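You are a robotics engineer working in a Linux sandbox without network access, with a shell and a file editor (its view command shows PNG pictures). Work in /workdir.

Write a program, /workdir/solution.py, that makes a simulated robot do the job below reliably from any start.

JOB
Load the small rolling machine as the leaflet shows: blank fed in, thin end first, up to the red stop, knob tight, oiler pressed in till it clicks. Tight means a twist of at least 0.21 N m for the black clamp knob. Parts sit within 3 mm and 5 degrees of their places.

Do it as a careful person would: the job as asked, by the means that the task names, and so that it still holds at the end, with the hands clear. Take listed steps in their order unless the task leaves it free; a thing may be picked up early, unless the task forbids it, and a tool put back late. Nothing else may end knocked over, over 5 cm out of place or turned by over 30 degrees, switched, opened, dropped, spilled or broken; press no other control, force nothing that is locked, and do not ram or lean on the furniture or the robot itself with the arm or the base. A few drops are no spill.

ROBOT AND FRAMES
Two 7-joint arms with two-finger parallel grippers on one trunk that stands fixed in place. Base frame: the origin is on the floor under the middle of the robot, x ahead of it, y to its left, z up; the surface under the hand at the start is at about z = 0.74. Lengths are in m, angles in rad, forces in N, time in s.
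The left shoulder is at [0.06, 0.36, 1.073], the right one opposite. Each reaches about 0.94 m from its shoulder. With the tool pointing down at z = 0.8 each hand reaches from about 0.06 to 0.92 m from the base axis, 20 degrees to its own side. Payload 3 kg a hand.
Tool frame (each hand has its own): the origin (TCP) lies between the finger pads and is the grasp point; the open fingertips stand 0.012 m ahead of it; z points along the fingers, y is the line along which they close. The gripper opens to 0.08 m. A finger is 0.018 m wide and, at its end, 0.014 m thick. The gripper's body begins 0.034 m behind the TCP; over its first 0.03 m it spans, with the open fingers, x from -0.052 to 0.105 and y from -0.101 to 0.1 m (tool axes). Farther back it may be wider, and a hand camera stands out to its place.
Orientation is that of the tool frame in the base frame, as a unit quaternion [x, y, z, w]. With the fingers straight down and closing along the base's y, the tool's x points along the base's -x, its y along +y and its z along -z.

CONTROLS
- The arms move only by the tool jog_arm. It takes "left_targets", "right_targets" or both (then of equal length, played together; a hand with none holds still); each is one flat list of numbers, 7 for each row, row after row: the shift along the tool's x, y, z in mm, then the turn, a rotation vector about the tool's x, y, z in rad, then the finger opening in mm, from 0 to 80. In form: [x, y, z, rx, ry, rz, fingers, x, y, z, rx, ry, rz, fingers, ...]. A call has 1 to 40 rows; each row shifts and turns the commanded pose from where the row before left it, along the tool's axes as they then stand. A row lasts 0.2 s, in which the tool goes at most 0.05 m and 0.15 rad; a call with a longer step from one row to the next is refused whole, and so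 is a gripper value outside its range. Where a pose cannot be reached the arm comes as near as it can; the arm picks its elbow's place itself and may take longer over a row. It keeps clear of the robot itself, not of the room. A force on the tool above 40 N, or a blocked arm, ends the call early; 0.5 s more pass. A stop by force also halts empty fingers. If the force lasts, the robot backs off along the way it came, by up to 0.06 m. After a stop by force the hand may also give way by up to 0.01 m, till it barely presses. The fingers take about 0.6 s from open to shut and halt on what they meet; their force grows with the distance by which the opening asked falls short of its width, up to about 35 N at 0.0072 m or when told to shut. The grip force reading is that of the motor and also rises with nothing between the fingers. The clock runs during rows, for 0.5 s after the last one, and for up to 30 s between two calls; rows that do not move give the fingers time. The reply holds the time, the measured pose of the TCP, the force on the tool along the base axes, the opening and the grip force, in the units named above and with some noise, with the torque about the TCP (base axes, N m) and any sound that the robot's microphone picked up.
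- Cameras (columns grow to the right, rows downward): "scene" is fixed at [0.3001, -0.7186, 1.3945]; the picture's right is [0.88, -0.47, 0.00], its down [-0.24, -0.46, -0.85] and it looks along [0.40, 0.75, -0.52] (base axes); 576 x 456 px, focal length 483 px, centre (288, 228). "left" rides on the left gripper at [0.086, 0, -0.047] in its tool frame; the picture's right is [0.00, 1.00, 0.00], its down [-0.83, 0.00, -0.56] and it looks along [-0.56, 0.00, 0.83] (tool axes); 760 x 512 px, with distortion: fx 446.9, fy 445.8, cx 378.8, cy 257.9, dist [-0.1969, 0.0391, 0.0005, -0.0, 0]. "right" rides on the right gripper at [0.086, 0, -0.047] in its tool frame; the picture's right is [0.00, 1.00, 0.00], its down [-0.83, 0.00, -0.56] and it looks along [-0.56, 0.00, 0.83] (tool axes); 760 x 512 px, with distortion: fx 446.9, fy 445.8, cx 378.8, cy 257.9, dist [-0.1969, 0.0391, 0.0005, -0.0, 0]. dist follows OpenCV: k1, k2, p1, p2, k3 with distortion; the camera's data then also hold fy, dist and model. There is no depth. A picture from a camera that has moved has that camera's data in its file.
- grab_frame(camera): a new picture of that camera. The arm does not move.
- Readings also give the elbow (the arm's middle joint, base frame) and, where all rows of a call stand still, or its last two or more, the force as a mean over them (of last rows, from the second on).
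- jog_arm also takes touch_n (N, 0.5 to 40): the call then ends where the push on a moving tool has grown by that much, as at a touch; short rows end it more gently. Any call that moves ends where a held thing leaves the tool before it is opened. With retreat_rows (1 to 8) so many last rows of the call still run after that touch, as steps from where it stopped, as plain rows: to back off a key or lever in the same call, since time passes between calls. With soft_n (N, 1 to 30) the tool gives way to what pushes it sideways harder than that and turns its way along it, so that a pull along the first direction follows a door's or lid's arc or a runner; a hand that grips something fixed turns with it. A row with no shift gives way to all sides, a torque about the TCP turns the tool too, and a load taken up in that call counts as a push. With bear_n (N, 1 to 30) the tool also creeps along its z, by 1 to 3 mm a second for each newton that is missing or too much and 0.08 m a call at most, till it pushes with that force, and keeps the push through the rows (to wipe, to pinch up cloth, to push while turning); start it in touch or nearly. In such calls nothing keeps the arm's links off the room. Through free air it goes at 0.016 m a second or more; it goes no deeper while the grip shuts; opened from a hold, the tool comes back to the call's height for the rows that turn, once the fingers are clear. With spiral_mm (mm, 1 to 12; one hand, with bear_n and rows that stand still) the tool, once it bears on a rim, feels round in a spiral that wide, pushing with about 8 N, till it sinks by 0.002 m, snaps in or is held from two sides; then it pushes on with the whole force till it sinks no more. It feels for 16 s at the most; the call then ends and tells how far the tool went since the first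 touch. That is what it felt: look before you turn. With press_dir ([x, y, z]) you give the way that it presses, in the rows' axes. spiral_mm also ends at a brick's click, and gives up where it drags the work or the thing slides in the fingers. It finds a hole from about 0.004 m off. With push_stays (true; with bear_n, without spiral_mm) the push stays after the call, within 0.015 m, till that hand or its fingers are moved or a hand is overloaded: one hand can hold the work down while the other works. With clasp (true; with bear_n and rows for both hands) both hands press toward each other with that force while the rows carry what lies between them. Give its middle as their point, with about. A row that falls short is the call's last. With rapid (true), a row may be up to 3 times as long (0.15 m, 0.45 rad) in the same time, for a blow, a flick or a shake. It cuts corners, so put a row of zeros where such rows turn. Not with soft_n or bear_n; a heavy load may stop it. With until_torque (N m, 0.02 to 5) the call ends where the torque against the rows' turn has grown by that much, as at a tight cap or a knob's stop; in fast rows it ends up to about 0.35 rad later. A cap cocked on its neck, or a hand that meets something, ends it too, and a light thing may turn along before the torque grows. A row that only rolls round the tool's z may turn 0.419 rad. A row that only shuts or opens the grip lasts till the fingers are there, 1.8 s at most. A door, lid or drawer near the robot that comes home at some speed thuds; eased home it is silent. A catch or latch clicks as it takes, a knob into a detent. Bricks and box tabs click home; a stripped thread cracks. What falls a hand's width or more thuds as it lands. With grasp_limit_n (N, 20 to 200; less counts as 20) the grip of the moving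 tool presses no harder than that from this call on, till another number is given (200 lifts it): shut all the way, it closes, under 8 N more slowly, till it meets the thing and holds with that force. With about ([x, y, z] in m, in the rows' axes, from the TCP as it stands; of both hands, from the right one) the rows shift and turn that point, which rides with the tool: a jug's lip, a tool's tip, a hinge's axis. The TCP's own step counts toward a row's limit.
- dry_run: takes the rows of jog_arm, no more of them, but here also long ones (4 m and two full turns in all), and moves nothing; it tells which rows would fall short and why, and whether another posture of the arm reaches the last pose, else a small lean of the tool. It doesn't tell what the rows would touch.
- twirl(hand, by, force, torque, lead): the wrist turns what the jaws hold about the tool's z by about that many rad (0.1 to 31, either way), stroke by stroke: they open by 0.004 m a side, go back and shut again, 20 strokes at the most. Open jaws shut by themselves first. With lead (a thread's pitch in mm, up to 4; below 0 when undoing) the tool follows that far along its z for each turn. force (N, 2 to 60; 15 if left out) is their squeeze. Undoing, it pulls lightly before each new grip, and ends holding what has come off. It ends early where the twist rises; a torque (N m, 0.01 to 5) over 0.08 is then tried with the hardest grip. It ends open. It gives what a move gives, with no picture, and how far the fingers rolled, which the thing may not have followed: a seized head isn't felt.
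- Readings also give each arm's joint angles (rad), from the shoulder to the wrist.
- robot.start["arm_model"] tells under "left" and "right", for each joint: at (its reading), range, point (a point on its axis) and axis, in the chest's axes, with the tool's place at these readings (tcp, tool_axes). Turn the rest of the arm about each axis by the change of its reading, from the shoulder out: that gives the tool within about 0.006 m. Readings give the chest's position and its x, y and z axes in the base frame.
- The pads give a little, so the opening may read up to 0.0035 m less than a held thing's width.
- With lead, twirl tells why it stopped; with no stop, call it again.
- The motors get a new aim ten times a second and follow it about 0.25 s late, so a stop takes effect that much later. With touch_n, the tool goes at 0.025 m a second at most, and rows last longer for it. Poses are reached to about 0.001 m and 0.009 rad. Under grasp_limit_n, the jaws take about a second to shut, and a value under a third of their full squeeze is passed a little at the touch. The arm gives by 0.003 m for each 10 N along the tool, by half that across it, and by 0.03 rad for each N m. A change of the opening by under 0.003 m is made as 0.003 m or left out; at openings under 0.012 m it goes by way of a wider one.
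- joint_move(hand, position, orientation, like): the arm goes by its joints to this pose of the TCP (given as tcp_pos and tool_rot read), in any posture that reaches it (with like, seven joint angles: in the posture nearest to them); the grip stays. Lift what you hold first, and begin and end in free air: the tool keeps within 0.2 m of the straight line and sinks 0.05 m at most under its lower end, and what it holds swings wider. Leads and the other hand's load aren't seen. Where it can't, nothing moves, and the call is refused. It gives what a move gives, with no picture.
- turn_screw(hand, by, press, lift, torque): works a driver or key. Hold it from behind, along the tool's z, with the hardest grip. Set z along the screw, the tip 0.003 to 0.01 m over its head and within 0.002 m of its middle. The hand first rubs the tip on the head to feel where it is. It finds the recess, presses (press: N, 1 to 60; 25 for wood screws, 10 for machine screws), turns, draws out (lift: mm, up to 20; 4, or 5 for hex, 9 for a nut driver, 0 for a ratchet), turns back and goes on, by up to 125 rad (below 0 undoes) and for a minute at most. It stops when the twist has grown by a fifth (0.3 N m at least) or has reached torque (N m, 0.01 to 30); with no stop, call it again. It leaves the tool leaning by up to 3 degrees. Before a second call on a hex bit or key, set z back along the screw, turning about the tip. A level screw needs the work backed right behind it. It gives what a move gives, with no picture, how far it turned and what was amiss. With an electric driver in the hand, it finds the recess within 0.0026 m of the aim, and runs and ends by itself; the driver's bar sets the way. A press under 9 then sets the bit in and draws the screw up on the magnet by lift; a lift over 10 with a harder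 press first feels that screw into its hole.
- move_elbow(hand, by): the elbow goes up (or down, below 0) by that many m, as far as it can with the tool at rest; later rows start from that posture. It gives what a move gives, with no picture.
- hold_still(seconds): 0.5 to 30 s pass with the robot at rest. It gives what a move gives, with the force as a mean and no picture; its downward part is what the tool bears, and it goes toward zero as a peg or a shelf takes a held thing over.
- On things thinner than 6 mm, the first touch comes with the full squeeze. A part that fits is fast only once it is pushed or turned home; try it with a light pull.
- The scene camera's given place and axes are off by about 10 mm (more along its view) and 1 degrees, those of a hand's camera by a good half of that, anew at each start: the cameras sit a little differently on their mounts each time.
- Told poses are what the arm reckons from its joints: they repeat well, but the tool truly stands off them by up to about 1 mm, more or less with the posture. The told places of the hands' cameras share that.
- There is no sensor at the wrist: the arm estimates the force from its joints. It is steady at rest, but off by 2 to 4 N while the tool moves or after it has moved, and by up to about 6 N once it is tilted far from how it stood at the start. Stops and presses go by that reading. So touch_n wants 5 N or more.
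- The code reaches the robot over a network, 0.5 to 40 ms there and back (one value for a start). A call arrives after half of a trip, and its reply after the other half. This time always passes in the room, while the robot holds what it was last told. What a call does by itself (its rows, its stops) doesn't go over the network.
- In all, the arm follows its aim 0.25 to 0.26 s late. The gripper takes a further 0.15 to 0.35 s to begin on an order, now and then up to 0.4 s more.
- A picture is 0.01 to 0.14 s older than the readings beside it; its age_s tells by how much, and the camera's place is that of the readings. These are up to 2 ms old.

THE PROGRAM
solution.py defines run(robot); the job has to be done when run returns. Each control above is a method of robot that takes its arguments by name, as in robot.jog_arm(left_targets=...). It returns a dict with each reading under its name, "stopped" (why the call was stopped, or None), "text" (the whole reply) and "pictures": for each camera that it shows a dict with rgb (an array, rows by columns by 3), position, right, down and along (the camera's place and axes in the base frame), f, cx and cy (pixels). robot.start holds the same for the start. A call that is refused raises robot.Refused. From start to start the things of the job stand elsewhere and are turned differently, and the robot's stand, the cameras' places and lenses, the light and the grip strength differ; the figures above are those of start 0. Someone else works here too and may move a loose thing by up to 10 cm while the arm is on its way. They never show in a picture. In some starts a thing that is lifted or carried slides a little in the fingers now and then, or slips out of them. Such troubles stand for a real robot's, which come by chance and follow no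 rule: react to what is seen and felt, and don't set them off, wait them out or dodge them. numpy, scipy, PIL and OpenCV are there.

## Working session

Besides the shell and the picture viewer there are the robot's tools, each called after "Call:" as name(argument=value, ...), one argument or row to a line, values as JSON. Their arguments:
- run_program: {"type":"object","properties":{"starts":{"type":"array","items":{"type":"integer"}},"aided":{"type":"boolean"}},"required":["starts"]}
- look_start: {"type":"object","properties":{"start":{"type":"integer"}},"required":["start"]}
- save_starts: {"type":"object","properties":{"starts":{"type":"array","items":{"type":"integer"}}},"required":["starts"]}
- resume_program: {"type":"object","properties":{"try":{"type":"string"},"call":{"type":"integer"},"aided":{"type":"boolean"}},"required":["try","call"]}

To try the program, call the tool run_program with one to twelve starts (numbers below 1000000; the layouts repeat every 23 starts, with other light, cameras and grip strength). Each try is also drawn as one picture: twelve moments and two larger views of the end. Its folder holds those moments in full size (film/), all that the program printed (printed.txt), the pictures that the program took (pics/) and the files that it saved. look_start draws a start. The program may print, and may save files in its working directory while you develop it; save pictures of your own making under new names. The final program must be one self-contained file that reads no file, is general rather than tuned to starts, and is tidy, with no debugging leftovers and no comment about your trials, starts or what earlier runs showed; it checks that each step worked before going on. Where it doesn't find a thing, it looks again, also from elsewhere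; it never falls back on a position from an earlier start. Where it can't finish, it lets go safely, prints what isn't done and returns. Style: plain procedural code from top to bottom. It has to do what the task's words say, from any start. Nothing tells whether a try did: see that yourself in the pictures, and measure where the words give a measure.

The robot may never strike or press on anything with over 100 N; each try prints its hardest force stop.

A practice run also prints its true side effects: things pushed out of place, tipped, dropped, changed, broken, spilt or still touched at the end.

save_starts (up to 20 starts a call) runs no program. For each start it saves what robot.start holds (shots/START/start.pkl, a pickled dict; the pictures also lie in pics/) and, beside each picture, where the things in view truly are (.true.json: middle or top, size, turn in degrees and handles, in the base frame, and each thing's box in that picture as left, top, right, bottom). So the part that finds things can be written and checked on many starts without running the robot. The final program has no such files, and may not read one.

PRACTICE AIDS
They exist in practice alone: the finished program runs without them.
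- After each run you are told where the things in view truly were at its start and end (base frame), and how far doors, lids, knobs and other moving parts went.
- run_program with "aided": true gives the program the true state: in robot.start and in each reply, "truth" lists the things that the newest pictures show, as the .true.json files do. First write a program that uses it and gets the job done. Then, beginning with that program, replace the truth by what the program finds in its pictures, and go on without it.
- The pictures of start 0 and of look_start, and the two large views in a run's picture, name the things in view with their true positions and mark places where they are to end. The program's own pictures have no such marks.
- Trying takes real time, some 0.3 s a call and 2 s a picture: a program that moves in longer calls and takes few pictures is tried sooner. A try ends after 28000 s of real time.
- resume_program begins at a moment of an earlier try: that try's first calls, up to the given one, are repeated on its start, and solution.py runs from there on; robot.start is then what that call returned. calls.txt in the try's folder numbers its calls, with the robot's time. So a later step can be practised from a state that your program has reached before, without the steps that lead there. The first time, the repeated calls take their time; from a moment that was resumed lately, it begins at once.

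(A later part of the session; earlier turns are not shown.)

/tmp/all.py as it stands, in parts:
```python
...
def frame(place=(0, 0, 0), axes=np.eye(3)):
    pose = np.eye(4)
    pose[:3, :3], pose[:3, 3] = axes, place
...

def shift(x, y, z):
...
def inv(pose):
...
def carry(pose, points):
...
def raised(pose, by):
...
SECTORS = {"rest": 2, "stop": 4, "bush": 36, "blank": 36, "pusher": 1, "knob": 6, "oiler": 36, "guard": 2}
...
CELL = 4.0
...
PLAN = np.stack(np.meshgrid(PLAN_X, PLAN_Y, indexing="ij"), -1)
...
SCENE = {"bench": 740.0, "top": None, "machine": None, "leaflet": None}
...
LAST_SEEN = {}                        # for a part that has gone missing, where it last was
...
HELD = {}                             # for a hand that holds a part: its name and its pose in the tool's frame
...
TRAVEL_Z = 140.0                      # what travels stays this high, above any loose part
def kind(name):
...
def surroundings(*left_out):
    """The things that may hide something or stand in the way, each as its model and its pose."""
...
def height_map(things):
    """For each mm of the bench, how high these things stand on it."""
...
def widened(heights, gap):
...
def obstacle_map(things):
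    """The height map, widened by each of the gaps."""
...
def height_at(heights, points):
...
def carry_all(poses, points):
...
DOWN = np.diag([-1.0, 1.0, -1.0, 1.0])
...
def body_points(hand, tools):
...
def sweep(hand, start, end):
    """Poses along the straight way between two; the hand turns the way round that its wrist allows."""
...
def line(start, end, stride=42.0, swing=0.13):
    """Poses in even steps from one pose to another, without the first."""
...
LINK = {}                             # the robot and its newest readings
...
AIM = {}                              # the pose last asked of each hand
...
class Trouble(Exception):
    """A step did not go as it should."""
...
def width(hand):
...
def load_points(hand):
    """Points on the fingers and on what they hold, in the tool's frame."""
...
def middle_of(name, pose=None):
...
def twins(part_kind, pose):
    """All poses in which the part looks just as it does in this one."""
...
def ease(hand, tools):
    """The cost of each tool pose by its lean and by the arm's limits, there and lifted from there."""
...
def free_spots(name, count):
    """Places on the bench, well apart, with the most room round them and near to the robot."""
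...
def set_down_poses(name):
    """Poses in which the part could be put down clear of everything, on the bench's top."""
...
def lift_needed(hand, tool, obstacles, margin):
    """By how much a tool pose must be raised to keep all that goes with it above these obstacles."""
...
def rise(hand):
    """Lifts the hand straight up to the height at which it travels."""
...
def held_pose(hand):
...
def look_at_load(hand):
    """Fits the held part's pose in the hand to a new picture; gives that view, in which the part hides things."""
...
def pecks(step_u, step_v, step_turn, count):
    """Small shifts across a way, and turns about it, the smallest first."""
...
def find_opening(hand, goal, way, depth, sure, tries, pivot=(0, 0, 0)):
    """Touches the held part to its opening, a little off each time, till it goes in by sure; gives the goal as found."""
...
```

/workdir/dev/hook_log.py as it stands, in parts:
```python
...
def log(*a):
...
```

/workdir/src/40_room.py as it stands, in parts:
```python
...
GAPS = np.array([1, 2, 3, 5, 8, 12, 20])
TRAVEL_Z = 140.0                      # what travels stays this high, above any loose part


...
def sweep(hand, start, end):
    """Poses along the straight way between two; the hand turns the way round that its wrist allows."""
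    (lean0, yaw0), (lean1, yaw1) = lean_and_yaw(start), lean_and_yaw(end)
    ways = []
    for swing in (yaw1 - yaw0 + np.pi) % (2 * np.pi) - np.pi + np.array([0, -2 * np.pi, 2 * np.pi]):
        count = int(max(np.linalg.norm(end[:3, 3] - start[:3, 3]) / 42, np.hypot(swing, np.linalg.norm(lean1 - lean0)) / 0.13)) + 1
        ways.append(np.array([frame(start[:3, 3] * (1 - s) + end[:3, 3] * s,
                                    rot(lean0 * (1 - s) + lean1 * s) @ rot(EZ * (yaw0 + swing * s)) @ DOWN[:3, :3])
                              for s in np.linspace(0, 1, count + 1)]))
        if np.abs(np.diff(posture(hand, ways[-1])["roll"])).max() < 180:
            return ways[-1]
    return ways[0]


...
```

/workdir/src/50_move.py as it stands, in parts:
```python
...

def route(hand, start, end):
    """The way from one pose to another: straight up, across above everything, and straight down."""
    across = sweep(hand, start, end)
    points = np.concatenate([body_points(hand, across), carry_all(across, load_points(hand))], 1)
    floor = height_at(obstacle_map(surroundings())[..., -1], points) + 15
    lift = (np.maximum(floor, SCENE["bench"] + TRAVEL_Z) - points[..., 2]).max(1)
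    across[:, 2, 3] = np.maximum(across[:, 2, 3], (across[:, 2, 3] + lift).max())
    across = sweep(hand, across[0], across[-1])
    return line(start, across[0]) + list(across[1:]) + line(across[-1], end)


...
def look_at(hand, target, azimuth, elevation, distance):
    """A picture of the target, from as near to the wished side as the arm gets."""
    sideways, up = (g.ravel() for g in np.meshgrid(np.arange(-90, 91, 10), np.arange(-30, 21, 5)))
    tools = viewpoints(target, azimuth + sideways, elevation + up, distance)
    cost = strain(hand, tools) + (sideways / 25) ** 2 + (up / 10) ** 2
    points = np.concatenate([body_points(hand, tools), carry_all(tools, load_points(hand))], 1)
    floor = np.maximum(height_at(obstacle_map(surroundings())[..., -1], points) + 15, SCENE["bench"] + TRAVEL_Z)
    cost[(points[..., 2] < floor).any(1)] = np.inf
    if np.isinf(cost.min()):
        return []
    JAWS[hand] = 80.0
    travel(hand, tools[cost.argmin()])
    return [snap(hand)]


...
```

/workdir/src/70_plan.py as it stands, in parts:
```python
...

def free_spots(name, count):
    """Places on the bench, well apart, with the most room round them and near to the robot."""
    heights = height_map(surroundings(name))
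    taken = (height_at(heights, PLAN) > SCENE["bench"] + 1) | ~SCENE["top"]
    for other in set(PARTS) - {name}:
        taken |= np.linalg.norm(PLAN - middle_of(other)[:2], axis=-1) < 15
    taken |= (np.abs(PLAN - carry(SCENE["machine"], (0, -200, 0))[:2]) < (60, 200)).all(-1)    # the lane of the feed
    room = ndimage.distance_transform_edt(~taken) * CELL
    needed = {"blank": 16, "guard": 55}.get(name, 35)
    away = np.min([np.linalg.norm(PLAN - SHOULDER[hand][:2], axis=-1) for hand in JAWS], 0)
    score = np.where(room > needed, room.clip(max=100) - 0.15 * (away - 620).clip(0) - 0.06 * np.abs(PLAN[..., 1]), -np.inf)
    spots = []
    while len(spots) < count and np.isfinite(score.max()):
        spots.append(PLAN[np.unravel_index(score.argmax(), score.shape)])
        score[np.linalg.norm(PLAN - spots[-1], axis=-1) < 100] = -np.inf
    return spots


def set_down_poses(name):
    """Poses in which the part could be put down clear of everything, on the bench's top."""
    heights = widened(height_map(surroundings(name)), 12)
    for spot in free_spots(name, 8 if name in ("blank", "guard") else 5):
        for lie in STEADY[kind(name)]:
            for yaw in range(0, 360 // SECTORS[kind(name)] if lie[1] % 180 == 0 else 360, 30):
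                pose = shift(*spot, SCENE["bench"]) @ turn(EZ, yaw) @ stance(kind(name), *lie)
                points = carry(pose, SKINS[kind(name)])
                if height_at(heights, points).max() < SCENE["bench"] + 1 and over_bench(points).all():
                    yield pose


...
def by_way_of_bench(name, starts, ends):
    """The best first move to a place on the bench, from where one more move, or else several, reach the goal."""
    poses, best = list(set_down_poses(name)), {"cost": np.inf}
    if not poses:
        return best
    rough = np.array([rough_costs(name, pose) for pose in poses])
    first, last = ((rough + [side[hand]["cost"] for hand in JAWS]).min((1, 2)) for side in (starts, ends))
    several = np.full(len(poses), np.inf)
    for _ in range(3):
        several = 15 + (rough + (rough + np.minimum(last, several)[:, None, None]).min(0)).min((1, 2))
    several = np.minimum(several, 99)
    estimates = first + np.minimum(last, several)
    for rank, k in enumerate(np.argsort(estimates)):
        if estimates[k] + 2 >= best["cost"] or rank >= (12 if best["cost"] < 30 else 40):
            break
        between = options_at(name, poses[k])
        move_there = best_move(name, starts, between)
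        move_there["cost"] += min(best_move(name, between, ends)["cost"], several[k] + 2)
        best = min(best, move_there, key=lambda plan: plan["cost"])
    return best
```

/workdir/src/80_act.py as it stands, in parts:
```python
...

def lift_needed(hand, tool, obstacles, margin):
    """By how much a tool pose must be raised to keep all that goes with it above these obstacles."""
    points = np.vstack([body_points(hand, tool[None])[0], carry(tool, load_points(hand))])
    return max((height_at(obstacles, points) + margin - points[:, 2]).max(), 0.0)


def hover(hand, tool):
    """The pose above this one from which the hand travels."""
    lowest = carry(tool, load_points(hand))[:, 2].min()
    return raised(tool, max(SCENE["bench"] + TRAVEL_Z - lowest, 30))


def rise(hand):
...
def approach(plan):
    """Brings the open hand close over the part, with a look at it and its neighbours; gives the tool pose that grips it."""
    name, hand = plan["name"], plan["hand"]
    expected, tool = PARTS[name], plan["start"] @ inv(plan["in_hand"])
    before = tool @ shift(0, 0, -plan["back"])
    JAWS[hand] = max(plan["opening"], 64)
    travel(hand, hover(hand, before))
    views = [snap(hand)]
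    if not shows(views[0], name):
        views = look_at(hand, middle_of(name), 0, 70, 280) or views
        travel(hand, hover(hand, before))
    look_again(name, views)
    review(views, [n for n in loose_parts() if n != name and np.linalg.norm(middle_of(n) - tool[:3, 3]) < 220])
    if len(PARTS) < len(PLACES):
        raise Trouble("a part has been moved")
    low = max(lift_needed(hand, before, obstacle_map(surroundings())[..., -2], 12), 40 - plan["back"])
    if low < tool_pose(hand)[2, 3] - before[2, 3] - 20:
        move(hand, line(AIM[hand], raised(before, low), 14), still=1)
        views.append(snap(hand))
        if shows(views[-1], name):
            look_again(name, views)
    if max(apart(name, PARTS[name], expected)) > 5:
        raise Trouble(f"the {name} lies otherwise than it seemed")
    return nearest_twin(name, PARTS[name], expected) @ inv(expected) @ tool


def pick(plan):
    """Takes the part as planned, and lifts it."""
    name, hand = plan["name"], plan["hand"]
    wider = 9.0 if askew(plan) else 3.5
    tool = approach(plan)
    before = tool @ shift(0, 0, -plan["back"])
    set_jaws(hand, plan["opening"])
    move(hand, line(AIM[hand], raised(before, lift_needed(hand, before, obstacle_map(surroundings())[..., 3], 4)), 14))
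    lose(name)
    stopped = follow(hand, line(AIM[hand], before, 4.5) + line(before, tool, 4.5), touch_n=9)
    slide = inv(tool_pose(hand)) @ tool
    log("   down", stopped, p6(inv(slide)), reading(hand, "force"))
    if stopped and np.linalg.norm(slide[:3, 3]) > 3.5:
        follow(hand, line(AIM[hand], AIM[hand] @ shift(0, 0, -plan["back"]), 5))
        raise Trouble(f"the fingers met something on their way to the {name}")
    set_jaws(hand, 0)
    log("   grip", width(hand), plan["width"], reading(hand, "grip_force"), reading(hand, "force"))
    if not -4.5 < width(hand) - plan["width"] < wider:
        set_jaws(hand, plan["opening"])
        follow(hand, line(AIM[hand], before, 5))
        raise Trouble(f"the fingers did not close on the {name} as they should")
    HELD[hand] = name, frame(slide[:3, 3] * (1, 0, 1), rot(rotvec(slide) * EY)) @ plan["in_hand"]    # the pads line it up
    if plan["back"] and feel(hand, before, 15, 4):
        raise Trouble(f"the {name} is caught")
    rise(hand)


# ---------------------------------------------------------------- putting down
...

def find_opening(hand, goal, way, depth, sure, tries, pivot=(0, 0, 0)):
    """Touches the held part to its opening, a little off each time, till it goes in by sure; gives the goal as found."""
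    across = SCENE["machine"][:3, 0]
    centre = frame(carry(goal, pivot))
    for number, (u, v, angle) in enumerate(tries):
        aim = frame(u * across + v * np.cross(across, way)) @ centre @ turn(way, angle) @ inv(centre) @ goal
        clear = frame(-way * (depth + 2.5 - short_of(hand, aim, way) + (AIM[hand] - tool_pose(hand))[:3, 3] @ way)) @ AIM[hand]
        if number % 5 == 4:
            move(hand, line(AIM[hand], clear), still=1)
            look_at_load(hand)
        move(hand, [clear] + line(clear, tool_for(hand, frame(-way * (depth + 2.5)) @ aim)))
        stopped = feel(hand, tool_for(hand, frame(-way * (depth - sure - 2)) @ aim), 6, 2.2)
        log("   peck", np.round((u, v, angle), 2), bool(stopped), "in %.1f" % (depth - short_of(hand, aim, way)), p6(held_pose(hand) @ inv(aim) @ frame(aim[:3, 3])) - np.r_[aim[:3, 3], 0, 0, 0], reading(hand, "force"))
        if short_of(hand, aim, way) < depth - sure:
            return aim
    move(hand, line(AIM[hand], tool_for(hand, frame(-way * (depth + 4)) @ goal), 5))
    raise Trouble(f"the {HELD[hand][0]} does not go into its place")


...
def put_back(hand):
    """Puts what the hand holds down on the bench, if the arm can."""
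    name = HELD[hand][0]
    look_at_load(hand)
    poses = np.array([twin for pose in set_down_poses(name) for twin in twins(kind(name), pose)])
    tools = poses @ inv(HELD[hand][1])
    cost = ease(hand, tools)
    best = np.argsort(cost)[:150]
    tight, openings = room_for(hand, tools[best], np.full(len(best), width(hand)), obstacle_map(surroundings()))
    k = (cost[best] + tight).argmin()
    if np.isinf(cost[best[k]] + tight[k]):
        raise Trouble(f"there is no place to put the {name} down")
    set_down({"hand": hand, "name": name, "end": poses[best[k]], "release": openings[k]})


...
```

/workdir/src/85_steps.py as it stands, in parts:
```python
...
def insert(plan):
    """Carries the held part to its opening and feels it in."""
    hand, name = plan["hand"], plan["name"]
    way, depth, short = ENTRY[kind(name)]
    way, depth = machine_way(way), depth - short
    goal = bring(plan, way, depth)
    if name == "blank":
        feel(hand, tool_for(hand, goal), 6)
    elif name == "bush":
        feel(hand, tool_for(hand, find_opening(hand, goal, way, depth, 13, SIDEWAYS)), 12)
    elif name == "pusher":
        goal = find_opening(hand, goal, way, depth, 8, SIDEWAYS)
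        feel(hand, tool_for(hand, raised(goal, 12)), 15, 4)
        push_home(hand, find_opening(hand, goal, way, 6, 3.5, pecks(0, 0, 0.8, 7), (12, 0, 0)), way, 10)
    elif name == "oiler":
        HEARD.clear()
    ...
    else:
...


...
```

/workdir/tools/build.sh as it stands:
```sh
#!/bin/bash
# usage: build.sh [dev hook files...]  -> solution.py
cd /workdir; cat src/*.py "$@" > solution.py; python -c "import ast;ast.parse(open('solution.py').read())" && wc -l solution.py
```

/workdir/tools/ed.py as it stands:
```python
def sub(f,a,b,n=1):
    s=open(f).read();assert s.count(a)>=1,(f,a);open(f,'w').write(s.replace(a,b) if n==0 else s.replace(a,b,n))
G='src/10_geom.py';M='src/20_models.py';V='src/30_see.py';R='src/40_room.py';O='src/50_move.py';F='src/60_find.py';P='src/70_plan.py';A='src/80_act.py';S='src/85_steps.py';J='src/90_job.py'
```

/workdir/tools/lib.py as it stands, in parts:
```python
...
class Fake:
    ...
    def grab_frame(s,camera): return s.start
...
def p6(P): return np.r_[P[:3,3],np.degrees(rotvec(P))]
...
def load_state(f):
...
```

```bash
cd /workdir; tools/lg 028_start17 "" 200 | grep -v "review\|   off\|   machine" | head -150
```

```text
 164.6 #84 ===== stop call 84
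 178.0 #92 find stop 0.72 460 [666.94 217.86 749.92 87.98 2.68 2.79]
 178.0 #92 push 26.6 [-0.17 0.98 0.] 160 inf
 178.0 #92 push 24.0 [-0.17 0.98 0.] 130 inf
 178.0 #92 push 19.6 [0. 1. 0.] 160 8.7
 178.0 #92 push 19.0 [-0.17 0.98 0.] 100 inf
 247.1 #108 find stop 0.69 421 [678.53 375.4 750.12 88. -1.94 -1.99]
 247.1 #108 plan stop via None stop None direct inf detour 27.8
 260.2 #110 again stop 0.78 [679.48 374.41 750.14 88. -1.92 -1.97] [1.39 0.02]
 262.6 #112 again stop 0.69 [679.53 374.34 749.98 88.01 -1.92 -1.96] [0.2 0.01]
 266.4 #115 down None [0.26 0.45 -0.42 -0.03 0.03 0.2] [-0.1 -1.3 0.9]
 267.9 #116 grip 19.900000000000002 19.6 22.7 [0. -1.4 0.7]
 272.8 #119 in hand stop 0.59 0.68 [0.36 0.79 -0.9 0.01 -0. 0.15] [0.46 0.87 -0.99 0.02 0.41 0.02]
 272.8 #119 machine [0.11 -0.12 0.25] [-0. -0. 0.01]
 272.8 #119 off [132.71 0.57]
 280.6 #123 in hand stop 0.65 0.65 [-0.15 0.18 -0.03 0.01 -0. -0.26] [-0.19 0.17 0.04 0.01 0.03 -0.26]
 280.6 #123 machine [0.11 -0.11 0.25] [-0. -0. 0.01]
 280.6 #123 off [1.94 0.25]
 288.8 #129 again stop 0.74 [597.05 576.38 750.31 86.13 22.66 23.59] [0.66 0.46]
 288.8 #129 plan stop via None stop None direct inf detour 10.7
 299.6 #131 again stop 0.77 [596.99 576.24 750.37 86.1 22.84 23.77] [0.15 0.23]
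 302.0 #133 again stop 0.70 [597.13 576.31 750.53 86.12 22.76 23.69] [0.17 0.1]
 305.8 #136 down None [-0.01 -0.05 -0.37 -0.2 -0.14 0.09] [0.2 -1. 1.1]
 307.1 #137 grip 25.2 26.0 22.9 [0.5 -0.9 1.2]
 308.9 #138 ~ jog_arm stopped in row 7 (left hand): the held thing left the tool; the commanded pose is now the measured one []
 308.9 #138 TROUBLE the stop has slipped out of the fingers
 308.9 #138 ===== stop call 138
 323.7 #147 find stop 0.72 461 [600.48 579.5 750.31 86.08 21.55 22.33]
 323.7 #147 plan stop via None stop None direct inf detour 10.6
 341.8 #149 again stop 0.75 [600.67 578.91 750.31 86.07 21.61 22.4] [0.62 0.08]
 344.3 #151 again stop 0.00 [600.67 578.91 750.32 86.07 21.61 22.4] [0. 0.]
 344.3 #151 TROUBLE the stop is no longer where it was
 344.3 #151 ===== stop call 151
 359.5 #160 find stop 0.64 388 [650.86 576.19 750.2 85.94 22.32 23.12]
 359.5 #160 plan stop via None stop None direct inf detour 10.7
 376.8 #162 again stop 0.77 [650.89 575.79 750.26 85.92 22.42 23.22] [0.37 0.13]
 379.3 #164 again stop 0.70 [650.93 575.81 750.22 85.92 22.44 23.24] [0.07 0.02]
 383.0 #167 down None [0.14 -0.05 0.17 -0.08 0.04 0.13] [0.5 0.1 0.4]
 384.3 #168 grip 25.3 26.0 23.0 [0.7 0.1 0.5]
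 390.7 #171 in hand stop 0.82 0.82 [0.19 0.21 1.31 0.01 -0. -0.42] [0.13 0.22 1.37 0.01 0.04 -0.43]
 390.7 #171 machine [0.24 -0.59 -0.39] [-0. 0. -0.01]
 390.7 #171 off [131.81 0.16]
 398.6 #175 in hand stop 0.85 0.85 [-0.24 0.14 -0.15 0. 0.01 0.05] [-0.38 0.14 -0.05 0.02 0.14 0.06]
 398.6 #175 machine [0.21 -0.69 -0.33] [-0. 0. -0.]
 398.6 #175 off [1.43 0.13]
 406.8 #181 again stop 0.74 [624.3 527.59 740.05 -0.11 -0.06 -151.87] [0.19 1.75]
 406.8 #181 plan stop via None stop left direct 4.3 detour inf
 412.3 #183 again stop 0.86 [624.73 527.16 740.29 -0.07 -0.04 -150.27] [0.65 1.6]
 416.3 #186 down None [0.09 0.11 -0.3 0.02 0.11 0.12] [0.5 -0.4 1.5]
 417.7 #187 grip 25.8 26.0 23.0 [0.3 -0.4 1.5]
 423.6 #189 ~ jog_arm heard: thud | stopped in row 15 (left hand): the held thing left the tool; the commanded pose is now the measured one ['heard']
 423.6 #189 TROUBLE the stop has slipped out of the fingers
 423.6 #189 ===== stop call 189
 436.1 #197 find stop 0.74 426 [742.58 314.82 749.98 19.58 114.55 118.62]
 436.1 #197 plan stop via None stop None direct inf detour 11.4
 454.0 #199 again stop 0.85 [743.21 314.21 749.94 19.62 114.53 118.58] [0.92 0.04]
 456.4 #201 again stop 0.76 [743.19 313.94 749.61 19.63 114.56 118.56] [0.44 0.03]
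 460.2 #204 down None [0.23 0.06 -0.19 0.02 -0.04 0.01] [0.5 -0.4 0.]
 462.0 #205 grip 25.3 26.0 23.2 [0.6 -0.4 0.1]
 468.4 #208 in hand stop 0.93 0.86 [0.06 1.26 -1.35 -0.01 0. 0.89] [0.72 1.19 -2.15 0.08 -4.53 1.59]
 468.4 #208 machine [-0. -0. 0.] [0. 0. 0.]
 468.4 #208 off [132.86 1.17]
 476.2 #212 in hand stop 0.95 0.86 [0.76 -0.05 0.12 0. 0. -0.05] [1.3 -0.14 -0.64 0.06 -4.51 0.94]
 476.2 #212 machine [-0. -0. 0.] [0. 0. 0.]
 476.2 #212 off [1.77 0.33]
 484.3 #218 again stop 0.99 [675.07 437.95 740.67 -0.09 -0.04 179.93] [1. 0.14]
 484.3 #218 plan stop via None stop left direct 4.3 detour inf
 491.1 #220 again stop 0.85 [673.74 439.26 740.51 0.08 0.04 -179.67] [1.87 0.4]
 495.2 #223 down None [0.14 -0.08 0.55 0.17 0.09 -0.] [-0.5 -0.3 -0.4]
 496.7 #224 grip 25.8 26.0 22.4 [-0.5 -0.3 -0.4]
 503.0 #227 in hand stop 0.83 0.84 [1.17 0.99 -0.03 0.05 0.03 0.21] [1. 0.98 0.1 0.04 0.19 0.22]
 503.0 #227 machine [-1.44 -0.21 -0.51] [-0. -0. 0.01]
 503.0 #227 off [108.08 0.14]
 509.8 #231 in hand stop 0.84 0.84 [0.45 -0.28 0.34 0.01 -0. -0.28] [0.72 -0.27 0.12 0.03 -0.19 -0.29]
 509.8 #231 machine [-1.43 -0.52 -0.46] [-0. -0.02 0.01]
 509.8 #231 off [2.03 0.11]
 512.6 #233 peck [0 0 0] False in 9.0 [-0.01 -0.21 3.05 0.08 -0.06 0.06] [0.3 0.3 -0.1]
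 514.4 #234 home False short 0.9 [-1.2 0.6 8.3]
 514.4 #235 in hand stop 0.83 0.84 [0.08 -0.04 -0.12 -0.03 -0. -0.] [0.29 -0.03 -0.32 -0.01 -0.23 -0.02]
 514.4 #235 left at [-0.16 -0.25 1.08 -0.01 -0.09 0.22] [-1.2 0.6 8.3]
 519.7 #240 watch stop 0.85 [0.06 -0.07 0.86 0.02 0.06 -0.22]
 519.7 #240 ===== finish stop call 240
 519.7 #240 ===== bush call 240
 519.7 #240 plan bush via None bush right direct 5.1 detour inf
 541.3 #243 again bush 0.73 [561.36 244.79 756.71 37.42 115.94 99.02] [4.45 1.81]
 543.8 #245 again bush 0.56 [561.37 244.9 756.98 37.3 116.02 99.09] [0.29 0.12]
 547.5 #248 down None [-0.82 -0.28 -0.4 0.18 -0.13 0.14] [0.4 1.7 0.2]
 549.3 #249 grip 33.5 34 22.9 [0.8 1.6 0.1]
 554.5 #252 in hand bush 0.61 0.73 [-0.78 1.43 -0.15 -0. 0. 0.03] [-2.78 1.71 1.36 -0.01 5.32 0.02]
 554.5 #252 machine [-1.83 0.7 0.52] [-0. -0.01 -0.02]
 554.5 #252 off [85.77 5.02]
 560.6 #256 in hand bush 0.67 0.68 [-0.18 -0.13 -0.28 0. 0. -0.] [-0.66 -0.14 0.08 0. 4.88 -0.]
 560.6 #256 machine [-1.92 0.44 0.68] [0.02 -0.01 -0.08]
 560.6 #256 off [1.46 0.16]
 563.8 #258 peck [0 0 0] True in 5.8 [0.35 -12.24 0.23 -0.2 -0.05 0.01] [-0.9 -2.9 -1.7]
 566.8 #260 peck [-1 0 0] False in 14.8 [0.69 -3.21 0.08 0.07 -0.08 -0.22] [2.6 -3.1 -2.1]
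 567.8 #261 left at [-0.25 0.37 0.79 0.23 -0.03 -0.08] [3.2 -2.1 -1.6]
 573.1 #266 watch bush 0.63 [-0.42 1.03 -9.43 0.36 -1.05 0.01]
 573.1 #266 ===== finish bush call 266
 576.1 #268 watch bush 0.63 [-0.66 2.03 -8.56 0.7 -3.15 0.01]
 585.2 #272 bush pushed None [-0.28 1.09 -0.66] [-5.7 -12.9 3.6]
 590.2 #276 watch bush 0.66 [-0.4 -1.01 -1.03 -0. -0.47 0.02]
 590.2 #276 ===== blank call 276
 590.2 #276 plan blank via None blank right direct 5.4 detour inf
 600.8 #278 again blank 0.83 [683.76 -168.97 765.75 0.17 127.21 127.19] [1.61 0.05]
 603.2 #280 again blank 0.90 [683.53 -168.7 765.65 0.2 127.2 127.18] [0.37 0.03]
 606.8 #283 down None [0.1 -0.57 0.42 0.06 -0.03 -0.1] [-0.5 -1.3 1.7]
 608.2 #284 grip 13.4 14 23.2 [3.2 -1.4 1.5]
 612.3 #287 in hand blank 0.31 0.74 [-0. 0.66 0.21 -0. -0. 0.07] [2.4 1.86 -0.44 -0.01 -0.55 0.13]
 612.3 #287 machine [-1.5 0.83 0.32] [-0. 0.01 -0.04]
 612.3 #287 off [62.19 0.67]
 617.2 #291 in hand blank 0.82 0.83 [0. 0.14 -0.17 0. 0. -0.1] [-0.01 0.14 -0.06 -0. 0.14 -0.11]
 617.2 #291 machine [-1.68 0.77 0.45] [0. 0.01 -0.07]
 617.2 #291 off [0.9 0.05]
 620.1 #292 left at [-1.09 -0.36 0.09 -0.12 -0.35 0.] [-0.4 -2.2 -2.3]
 625.5 #297 watch blank 0.88 [0.24 -0.34 -123.14 0.28 0.03 -0.01]
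 625.5 #297 ===== finish blank call 297
 629.9 #299 watch blank 0.76 [0.29 -0.02 -118.47 0.29 -0.09 0.]
 643.0 #303 blank pushed None [0.4 -6.02 1.15] [-1.2 -3.6 1.3]
 643.9 #304 blank home [1.3 -0.42 1.55] [-0.4 -3.3 1.2]
 648.5 #308 watch blank 0.75 [0.14 0.38 -0.44 0.01 -0.24 -0.]
 648.5 #308 ===== pusher call 308
 648.5 #308 plan pusher via None pusher right direct 3.0 detour inf
 653.5 #310 again pusher 0.92 [611.73 -342.05 739.87 -0.01 0.01 12.25] [1.62 0.09]
 655.3 #312 again pusher 0.91 [611.78 -342.07 739.8 -0. -0.01 12.31] [0.08 0.06]
 658.5 #315 down None [0.71 -0.29 -0.6 -0.1 0.07 -0.03] [-0.7 -0.9 0.5]
 660.5 #316 grip 50.0 50 22.6 [1.6 -0.6 3.]
 665.3 #319 in hand pusher 0.80 0.81 [0.69 1.78 -0.17 0.08 0.01 0.05] [0.76 1.78 -0.23 0.09 -0.03 0.07]
 665.3 #319 machine [-1.39 0.52 0.12] [-0. 0.01 -0.03]
 665.3 #319 off [43.85 0.25]
 669.3 #323 in hand pusher 0.85 0.85 [-0.3 -0.03 0.15 0.08 -0.01 -0.01] [-0.24 -0.02 0.1 0.09 -0.12 -0.02]
 669.3 #323 machine [-1.46 0.51 0.19] [-0. 0.01 -0.03]
 669.3 #323 off [0.76 0.3]
 672.4 #325 peck [0 0 0] False in 9.6 [0.67 -0.11 66.4 -0.17 -0.25 0.22] [-0.2 -1.7 -1.7]
 678.2 #328 peck [0. 0. 0.] True in 1.5 [0.39 -0.23 4.5 -0.09 -0.17 0.06] [0.3 -0.5 -0.5]
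 680.9 #330 peck [0. 0. -0.8] True in 1.5 [0.19 -0.08 4.5 -0.08 -0.17 -0.09] [-0.1 -1. -2.1]
 683.3 #332 peck [0. 0. 0.8] True in 1.6 [0.29 -0.38 4.4 -0.09 -0.17 0.21] [-1.7 -1.9 -1.8]
 685.6 #334 peck [0. 0. -1.6] True in 0.2 [0.28 -0.64 5.8 -0.08 -0.17 0.08] [-0.7 -1.1 -1.6]
 686.5 #336 in hand pusher 0.82 0.83 [0.25 0.49 -0.05 -0. 0.02 0.03] [0.17 0.49 0.01 -0.01 0.16 0.03]
 689.2 #338 peck [0. 0. 1.6] True in 1.5 [-0.21 -0.17 4.46 -0.11 -0.16 0.01] [0.5 -0.6 -0.5]
 691.5 #340 peck [0. 0. -2.4] True in -0.2 [-0.39 -0.46 6.16 -0.18 -0.08 -0.1] [-0.9 0.1 -1.3]
 693.7 #342 peck [0. 0. 2.4] True in 1.3 [-0.11 -0.31 4.66 -0.12 -0.16 0.17] [-1.1 -2. -0.8]
 694.6 #343 TROUBLE the pusher does not go into its place
 694.6 #343 ===== pusher call 343
 701.0 #345 in hand pusher 0.83 0.83 [-0.36 -0.63 -0.09 -0.05 -0.01 0.] [-0.3 -0.63 -0.14 -0.04 -0.11 0.]
 704.0 #346 ~ jog_arm heard: thud | stopped in row 10 (right hand): the held thing left the tool; the commanded pose is now the measured one ['heard']
 704.0 #346 TROUBLE the pusher has slipped out of the fingers
 704.0 #346 ===== pusher call 346
 705.3 #347 ~ jog_arm heard: thud, thud ['heard']
 719.0 #356 find pusher 0.00 -0 [796.32 -207.41 758.59 -0.02 0.1 0.66]
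```

View /workdir/runs/028_start17/film.png

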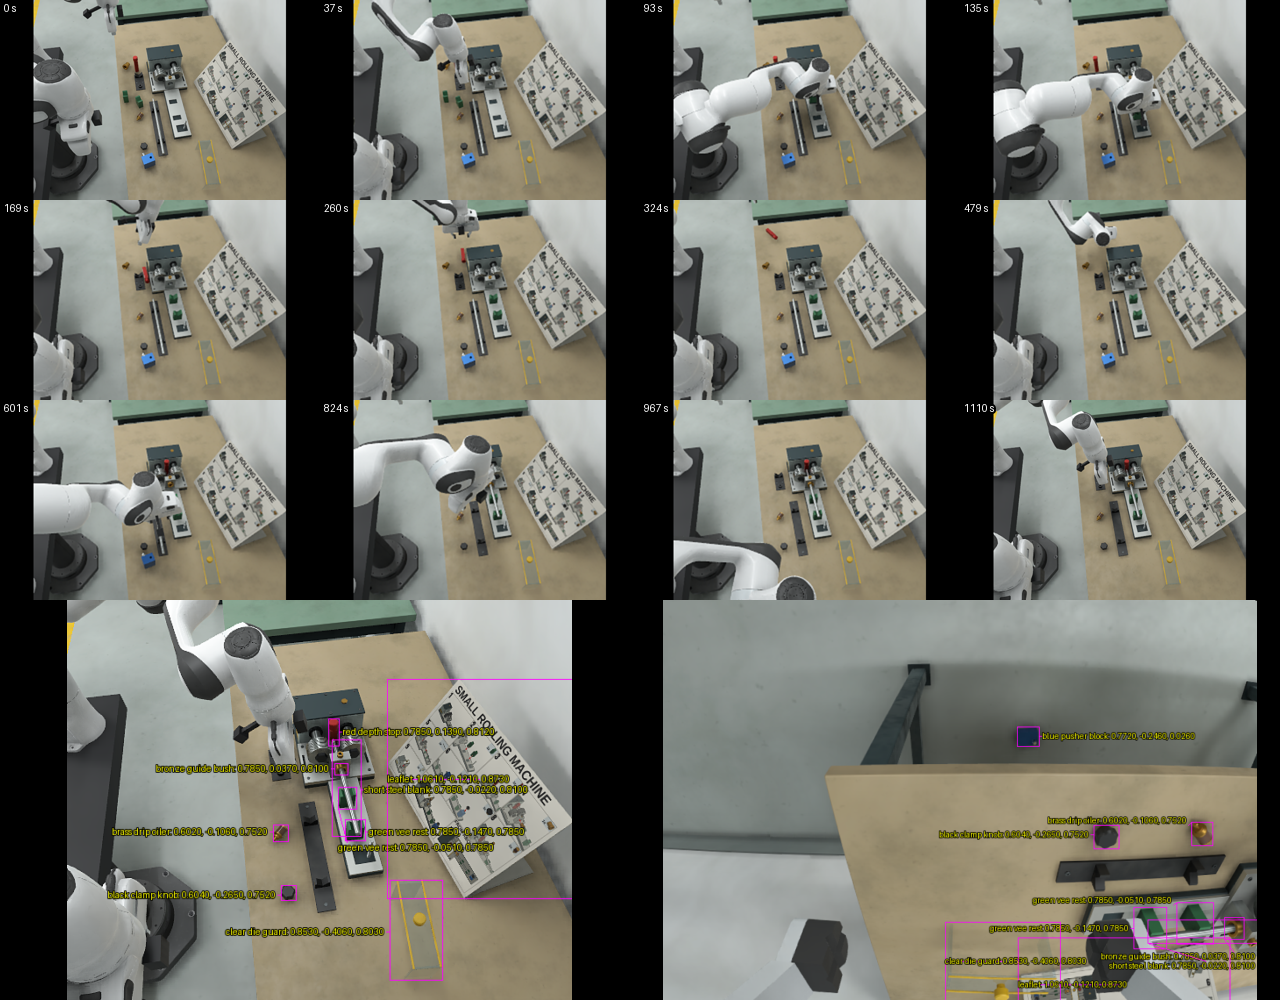

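```bash
cd /workdir; ls runs/028_start17 | grep -v "pkl" ; ls runs/028_start17/film; sed -n 343,350p runs/028_start17/calls.txt | cut -c1-400; cat > /tmp/a.py <<'E'
exec(open('/workdir/tools/close.py').read())
load_state('/workdir/runs/028_start17/s346.pkl')
print(LAST_SEEN, p6(AIM['right']), SCENE['machine'][:3,3])
t=SCENE['top'];print(PLAN[t].min(0),PLAN[t].max(0))
load_state('/workdir/runs/028_start17/s343.pkl')
print(p6(AIM['right']));print(free_spots('pusher',5))
E
python /tmp/a.py
```

```text
calls.txt
film
film.png
log.txt
pics
printed.txt
solution.py
00_0s.png
01_37s.png
02_93s.png
03_135s.png
04_169s.png
05_260s.png
06_324s.png
07_479s.png
08_601s.png
09_824s.png
10_967s.png
11_1110s.png
343 694.6 s jog_arm
344 701.0 s jog_arm
345 701.0 s grab_frame
346 704.0 s jog_arm
347 705.3 s jog_arm
348 706.8 s jog_arm
349 710.0 s jog_arm
350 710.0 s grab_frame
{'front rest': array([611.54, -27.65, 768.76]), 'rear rest': array([545.86,  16.78, 768.61]), 'stop': array([673.69, 439.23, 796.51]), 'bush': array([565.45, 250.59, 755.87]), 'blank': array([ 683.53, -168.7 ,  765.65]), 'pusher': array([ 659.6, -503.6,  936.5])} [ 659.6  -503.6   936.5   -48.23  173.3     0.18] [785.31  49.86 740.01]
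[ 528. -632.] [1072.  636.]
[ 796.77 -207.8   822.73  127.13 -127.21   -0.12]
[array([624., 340.]), array([ 624., -412.]), array([672., 428.]), array([ 664., -504.]), array([624., 516.])]
```

```bash
cd /workdir; cat > dev/hook_b.py <<'E'


def run(robot):
    def where(r):
        T = r.get("truth") or {}
        T = T.get("things", T) if isinstance(T, dict) else T
        return [(t["centre"], t.get("tilt")) for t in T if "pusher" in t["name"]]
    print(robot.start["t"], where(robot.start), robot.start.get("heard"))
    for k in range(12):
        r = robot.grab_frame(camera="scene")
        print(r.get("t"), where(r), r.get("heard"))
        import time; time.sleep(0.08)
E
tools/build.sh dev/hook_b.py
```

```text
2229 solution.py
```

Call:
resume_program(
  try="runs/028_start17",
  call=346,
  aided=true,
)

```text
start 17: the program ran to its end; ended at 696 s after 12 calls; force stops 4, the hardest at 58 N; side effects: none; picture: runs/029_start17/film.png
truly, at the start (base frame, m): green vee rest middle [0.545, 0.017, 0.769], turned -1.0 degrees; green vee rest middle [0.611, -0.028, 0.769], turned 18.0 degrees; red depth stop middle [0.624, 0.21, 0.796], turned -81.0 degrees; bronze guide bush middle [0.568, 0.248, 0.756], turned -124.0 degrees; short steel blank middle [0.685, -0.17, 0.766], turned -90.0 degrees; blue pusher block middle [0.612, -0.334, 0.774], turned -78.0 degrees; clear die guard middle [0.853, -0.406, 0.803], turned 174.0 degrees; black clamp knob middle [0.604, -0.265, 0.752], turned -87.0 degrees; brass drip oiler middle [0.602, -0.106, 0.752], turned -133.0 degrees
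truly, at the end (base frame, m): green vee rest middle [0.785, -0.147, 0.785], turned 90.0 degrees; green vee rest middle [0.785, -0.052, 0.785], turned 90.0 degrees; red depth stop middle [0.785, 0.122, 0.818], turned 155.0 degrees; bronze guide bush middle [0.566, 0.249, 0.756], turned -126.0 degrees; short steel blank middle [0.685, -0.17, 0.766], turned -90.0 degrees; blue pusher block middle [0.612, -0.334, 0.774], turned -78.0 degrees; clear die guard middle [0.853, -0.406, 0.803], turned 174.0 degrees; black clamp knob middle [0.604, -0.265, 0.752], turned -87.0 degrees; brass drip oiler middle [0.602, -0.106, 0.752], turned -133.0 degrees
694.4 [([0.612, -0.334, 0.774], 0)] None
None [([0.612, -0.334, 0.774], 0)] None
None [([0.612, -0.334, 0.774], 0)] None
None [([0.612, -0.334, 0.774], 0)] None
None [([0.612, -0.334, 0.774], 0)] None
None [([0.612, -0.334, 0.774], 0)] None
None [([0.612, -0.334, 0.774], 0)] None
None [([0.612, -0.334, 0.774], 0)] None
None [([0.612, -0.334, 0.774], 0)] None
None [([0.612, -0.334, 0.774], 0)] None
None [([0.612, -0.334, 0.774], 0)] None
None [([0.612, -0.334, 0.774], 0)] None
None [([0.612, -0.334, 0.774], 0)] None
```

```bash
cd /workdir; cp -r src /tmp/src_bak5; cat > /tmp/e.py <<'E'
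exec(open('/workdir/tools/ed.py').read())
sub(R,'''TRAVEL_Z = 140.0                      # what travels stays this high, above any loose part
''','''TRAVEL_Z = 140.0                      # an empty hand travels this high, above any loose part
CARRY_GAP = 20.0                      # a load goes only this far above what is under it, so that it cannot fall far
''')
sub(R,'''        count = int(max(np.linalg.norm(end[:3, 3] - start[:3, 3]) / 42, np.hypot(swing, np.linalg.norm(lean1 - lean0)) / 0.13)) + 1
''','''        count = 3 * int(1 + max(np.linalg.norm(end[:3, 3] - start[:3, 3]) / 41, np.hypot(swing, np.linalg.norm(lean1 - lean0)) / 0.125))
''')
sub(R,'"""Poses along the straight way between two; the hand turns the way round that its wrist allows."""','"""Poses, three to a row, along the straight way between two; the hand turns the way round that its wrist allows."""')
sub(O,'''def route(hand, start, end):
    """The way from one pose to another: straight up, across above everything, and straight down."""
    across = sweep(hand, start, end)
    points = np.concatenate([body_points(hand, across), carry_all(across, load_points(hand))], 1)
    floor = height_at(obstacle_map(surroundings())[..., -1], points) + 15
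    lift = (np.maximum(floor, SCENE["bench"] + TRAVEL_Z) - points[..., 2]).max(1)
    across[:, 2, 3] = np.maximum(across[:, 2, 3], (across[:, 2, 3] + lift).max())
    across = sweep(hand, across[0], across[-1])
    return line(start, across[0]) + list(across[1:]) + line(across[-1], end)
''','''def lift_needed(hand, tools, gap, margin, lowest=0.0):
    """By how much each tool pose must be raised to keep all that goes with it the margin above what is within the gap."""
    points = np.concatenate([body_points(hand, tools), carry_all(tools, load_points(hand))], 1)
    floor = height_at(widened(height_map(surroundings()), gap), points) + margin
    return (np.maximum(floor, SCENE["bench"] + lowest) - points[..., 2]).max(1)


def lift_to_travel(hand, tools):
    return lift_needed(hand, tools, 20, CARRY_GAP) if hand in HELD else lift_needed(hand, tools, 20, 15, TRAVEL_Z)


def route(hand, start, end):
    """The way from one pose to another, which rises and sinks once to clear all that lies between them."""
    across = sweep(hand, start, end)
    heights = ndimage.maximum_filter1d(across[:, 2, 3] + lift_to_travel(hand, across), 7)
    heights = np.maximum(heights, min(start[2, 3], end[2, 3]) if hand in HELD else max(start[2, 3], end[2, 3], heights.max()))
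    heights[[0, -1]] = np.maximum(heights[[0, -1]], (start[2, 3], end[2, 3]))
    across[:, 2, 3] = np.minimum(np.maximum.accumulate(heights), np.maximum.accumulate(heights[::-1])[::-1])
    stations = [start, *across[::3], end]
    return [pose for a, b in zip(stations, stations[1:]) for pose in line(a, b, 48, 0.145)]
''')
sub(O,'''    points = np.concatenate([body_points(hand, tools), carry_all(tools, load_points(hand))], 1)
    floor = np.maximum(height_at(obstacle_map(surroundings())[..., -1], points) + 15, SCENE["bench"] + TRAVEL_Z)
    cost[(points[..., 2] < floor).any(1)] = np.inf
''','''    cost[lift_to_travel(hand, tools) > 0] = np.inf
''')
sub(A,'''def lift_needed(hand, tool, obstacles, margin):
    """By how much a tool pose must be raised to keep all that goes with it above these obstacles."""
    points = np.vstack([body_points(hand, tool[None])[0], carry(tool, load_points(hand))])
    return max((height_at(obstacles, points) + margin - points[:, 2]).max(), 0.0)


def hover(hand, tool):
    """The pose above this one from which the hand travels."""
    lowest = carry(tool, load_points(hand))[:, 2].min()
    return raised(tool, max(SCENE["bench"] + TRAVEL_Z - lowest, 30))
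''','''def hover(hand, tool):
    """The pose above this one from which the hand travels."""
    if hand in HELD:
        return raised(tool, max(lift_to_travel(hand, tool[None])[0], 24))
    return raised(tool, max(SCENE["bench"] + TRAVEL_Z - carry(tool, load_points(hand))[:, 2].min(), 30))
''')
sub(A,'low = max(lift_needed(hand, before, obstacle_map(surroundings())[..., -2], 12), 40 - plan["back"])','low = max(lift_needed(hand, before[None], 12, 12)[0], 40 - plan["back"])')
sub(A,'raised(before, lift_needed(hand, before, obstacle_map(surroundings())[..., 3], 4)), 14))','raised(before, max(lift_needed(hand, before[None], 5, 4)[0], 0)), 14))')
sub(A,'''        raise Trouble(f"the {name} is caught")
    rise(hand)
''','''        raise Trouble(f"the {name} is caught")
    rise(hand)
    look_at_load(hand)
''')
sub(A,'def find_opening(hand, goal, way, depth, sure, tries, pivot=(0, 0, 0)):','def find_opening(hand, goal, way, depth, sure, tries, force=6, pivot=(0, 0, 0)):')
sub(A,'@ aim), 6, 2.2)','@ aim), force, 2.2)')
sub(A,'frame(-way * (depth - sure - 2)) @ aim)','frame(-way * (depth - sure - force / 3)) @ aim)')
sub(S,'pecks(0, 0, 0.8, 7), (12, 0, 0)), way, 10)','pecks(1, 1, 0.9, 27), 14, (12, 0, 0)), way, 10)')
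sub(P,'''def free_spots(name, count):
    """Places on the bench, well apart, with the most room round them and near to the robot."""''','''def free_spots(name, near, count):
    """Places on the bench, well apart, each with a cost by its room and how far it is from the edges, the robot and near."""''')
sub(P,'''    score = np.where(room > needed, room.clip(max=100) - 0.15 * (away - 620).clip(0) - 0.06 * np.abs(PLAN[..., 1]), -np.inf)
    spots = []
    while len(spots) < count and np.isfinite(score.max()):
        spots.append(PLAN[np.unravel_index(score.argmax(), score.shape)])
        score[np.linalg.norm(PLAN - spots[-1], axis=-1) < 100] = -np.inf
    return spots
''','''    inland = ndimage.distance_transform_edt(SCENE["top"]) * CELL
    cost = ((90 - room).clip(0) + 0.6 * (130 - inland).clip(0) + 0.15 * (away - 620).clip(0)
            + 0.08 * np.linalg.norm(PLAN - near[:2], axis=-1)) / 25
    cost, spots = np.where(room > needed, cost - cost[room > needed].min(initial=99), np.inf), []
    while len(spots) < count and np.isfinite(cost.min()):
        spots.append((PLAN[np.unravel_index(cost.argmin(), cost.shape)], cost.min()))
        cost[np.linalg.norm(PLAN - spots[-1][0], axis=-1) < 90] = np.inf
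    return spots
''')
sub(P,'''def set_down_poses(name):
    """Poses in which the part could be put down clear of everything, on the bench's top."""
    heights = widened(height_map(surroundings(name)), 12)
    for spot in free_spots(name, 8 if name in ("blank", "guard") else 5):''','''def set_down_poses(name, near):
    """Poses in which the part could be put down clear of everything, on the bench's top, and their costs."""
    heights, poses, costs = widened(height_map(surroundings(name)), 12), [], []
    for spot, cost in free_spots(name, near, 9 if name in ("blank", "guard") else 6):''')
sub(P,'''                    yield pose
''','''                    poses.append(pose), costs.append(cost)
    return poses, np.array(costs)
''')
sub(P,'''    poses, best = list(set_down_poses(name)), {"cost": np.inf}
''','''    (poses, costs), best = set_down_poses(name, middle_of(name)), {"cost": np.inf}
''')
sub(P,'estimates = first + np.minimum(last, several)','estimates = costs + first + np.minimum(last, several)')
sub(P,'move_there["cost"] += min(best_move','move_there["cost"] += costs[k] + min(best_move')
sub(A,'''    poses = np.array([twin for pose in set_down_poses(name) for twin in twins(kind(name), pose)])
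    tools = poses @ inv(HELD[hand][1])
    cost = ease(hand, tools)
''','''    poses, cost = set_down_poses(name, held_pose(hand)[:3, 3])
    poses = np.reshape([twins(kind(name), pose) for pose in poses], (-1, 4, 4))
    tools = poses @ inv(HELD[hand][1])
    cost = np.repeat(cost, SECTORS[kind(name)]) + ease(hand, tools)
''')
E
python /tmp/e.py; grep -n "lift_needed\|free_spots\|set_down_poses" src/*.py
cat > /tmp/a.py <<'E'
exec(open('/workdir/tools/close.py').read())
load_state('/workdir/runs/028_start17/s343.pkl')
print(free_spots('pusher',np.array([796,-208]),6));print(free_spots('stop',np.array([680,375]),6))
LINK['reply']={'right_grip_width':0.05,'left_grip_width':0.08}
t=time.time()
a=shift(612,-342,796+24)@DOWN
b=hover('right',AIM['right'])
for p in route('right',a,b): print(p6(p))
print(time.time()-t)
E
python /tmp/a.py
```

```text
src/50_move.py:89:def lift_needed(hand, tools, gap, margin, lowest=0.0):
src/50_move.py:97:    return lift_needed(hand, tools, 20, CARRY_GAP) if hand in HELD else lift_needed(hand, tools, 20, 15, TRAVEL_Z)
src/70_plan.py:149:def free_spots(name, near, count):
src/70_plan.py:169:def set_down_poses(name, near):
src/70_plan.py:172:    for spot, cost in free_spots(name, near, 9 if name in ("blank", "guard") else 6):
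src/70_plan.py:194:    (poses, costs), best = set_down_poses(name, middle_of(name)), {"cost": np.inf}
src/80_act.py:166:    low = max(lift_needed(hand, before[None], 12, 12)[0], 40 - plan["back"])
src/80_act.py:184:    move(hand, line(AIM[hand], raised(before, max(lift_needed(hand, before[None], 5, 4)[0], 0)), 14))
src/80_act.py:341:    poses, cost = set_down_poses(name, held_pose(hand)[:3, 3])
[(array([ 664., -412.]), np.float64(0.0)), (array([ 660., -504.]), np.float64(0.26485404277836255)), (array([ 744., -456.]), np.float64(1.0175407150842397)), (array([668., 348.]), np.float64(1.0481987829169226)), (array([672., 440.]), np.float64(1.333683361417783)), (array([760., 352.]), np.float64(1.498432577647621))]
[(array([680., 376.]), np.float64(0.0)), (array([660., 464.]), np.float64(0.28746394594943697)), (array([748., 436.]), np.float64(0.7209942836972244)), (array([768., 348.]), np.float64(0.8987281023199023)), (array([728., 524.]), np.float64(1.2395149711992177)), (array([616., 312.]), np.float64(1.2423620708708203))]
[ 612. -342.  820.    0.  180.    0.]
[ 626.21 -331.68  837.29   10.86 -179.66    0.01]
[ 640.43 -321.35  838.38   21.69 -178.66    0.01]
[ 654.64 -311.03  845.6    32.43 -177.02    0.01]
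[ 668.85 -300.71  845.6    43.05 -174.72    0.01]
[ 683.06 -290.38  845.6    53.51 -171.79    0.  ]
[ 697.28 -280.06  845.6    63.78 -168.24   -0.01]
[ 711.49 -269.74  845.6    73.81 -164.07   -0.02]
[ 725.7  -259.42  845.6    83.57 -159.31   -0.03]
[ 739.91 -249.09  845.6    93.03 -153.96   -0.04]
[ 747.02 -243.93  876.42   97.63 -151.08   -0.05]
[ 754.13 -238.77  907.24  102.15 -148.06   -0.06]
[ 768.34 -228.45  908.55  110.89 -141.61   -0.08]
[ 782.55 -218.12  908.55  119.23 -134.66   -0.1 ]
[ 796.77 -207.8   908.55  127.13 -127.21   -0.12]
[ 796.77 -207.8   908.55  127.13 -127.21   -0.12]
0.5061154365539551
```

```bash
cd /workdir; cat > dev/hook_t.py <<'E'


_order2 = order
_TOR = {"rng": None, "left": None, "name": None, "count": {}}
import os as _os
_P, _WHO = open("/workdir/dev/torture.txt").read().split(None, 1)
def order(control, **k):
    if _TOR["rng"] is None:
        _TOR["rng"] = np.random.default_rng(int(_tm.time()))
    hands = [h for h in HELD if h + "_targets" in k]
    if not HELD:
        _TOR["name"] = None
    if not hands:
        return _order2(control, **k)
    h = hands[0]; name = HELD[h][0]; rng = _TOR["rng"]
    if _TOR["name"] != name:
        _TOR["name"] = name
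        ok = rng.random() < float(_P) and _TOR["count"].get(name, 0) < 2 and (kind(name) in _WHO or "all" in _WHO)
        _TOR["left"] = int(rng.integers(3, 30)) if ok else 10 ** 6
    rows = np.reshape(k[h + "_targets"], (-1, 7)).copy()
    if _TOR["left"] >= len(rows):
        _TOR["left"] -= len(rows)
        return _order2(control, **k)
    r0 = _TOR["left"]; _TOR["left"] = 10 ** 6
    _TOR["count"][name] = _TOR["count"].get(name, 0) + 1
    rows = np.vstack([rows[:r0 + 3], np.zeros((3, 7))])[:min(r0 + 3, 40)]
    rows[r0:, 6] = width(h) + 8
    k = dict(k); k[h + "_targets"] = rows.ravel().tolist()
    _order2(control, **k)
    r = dict(_order2("jog_arm", **{h + "_targets": [0.0] * 7}))
    r["stopped"] = "torture"; r["text"] = "left the tool"
    log("   TORTURE drop", name, p6(inv(SCENE["machine"]) @ held_pose(h))[:3])
    LINK["reply"] = r
    return r
E
echo "0.6 all" > dev/torture.txt; tools/build.sh dev/hook_log.py
```

```text
2295 solution.py
```

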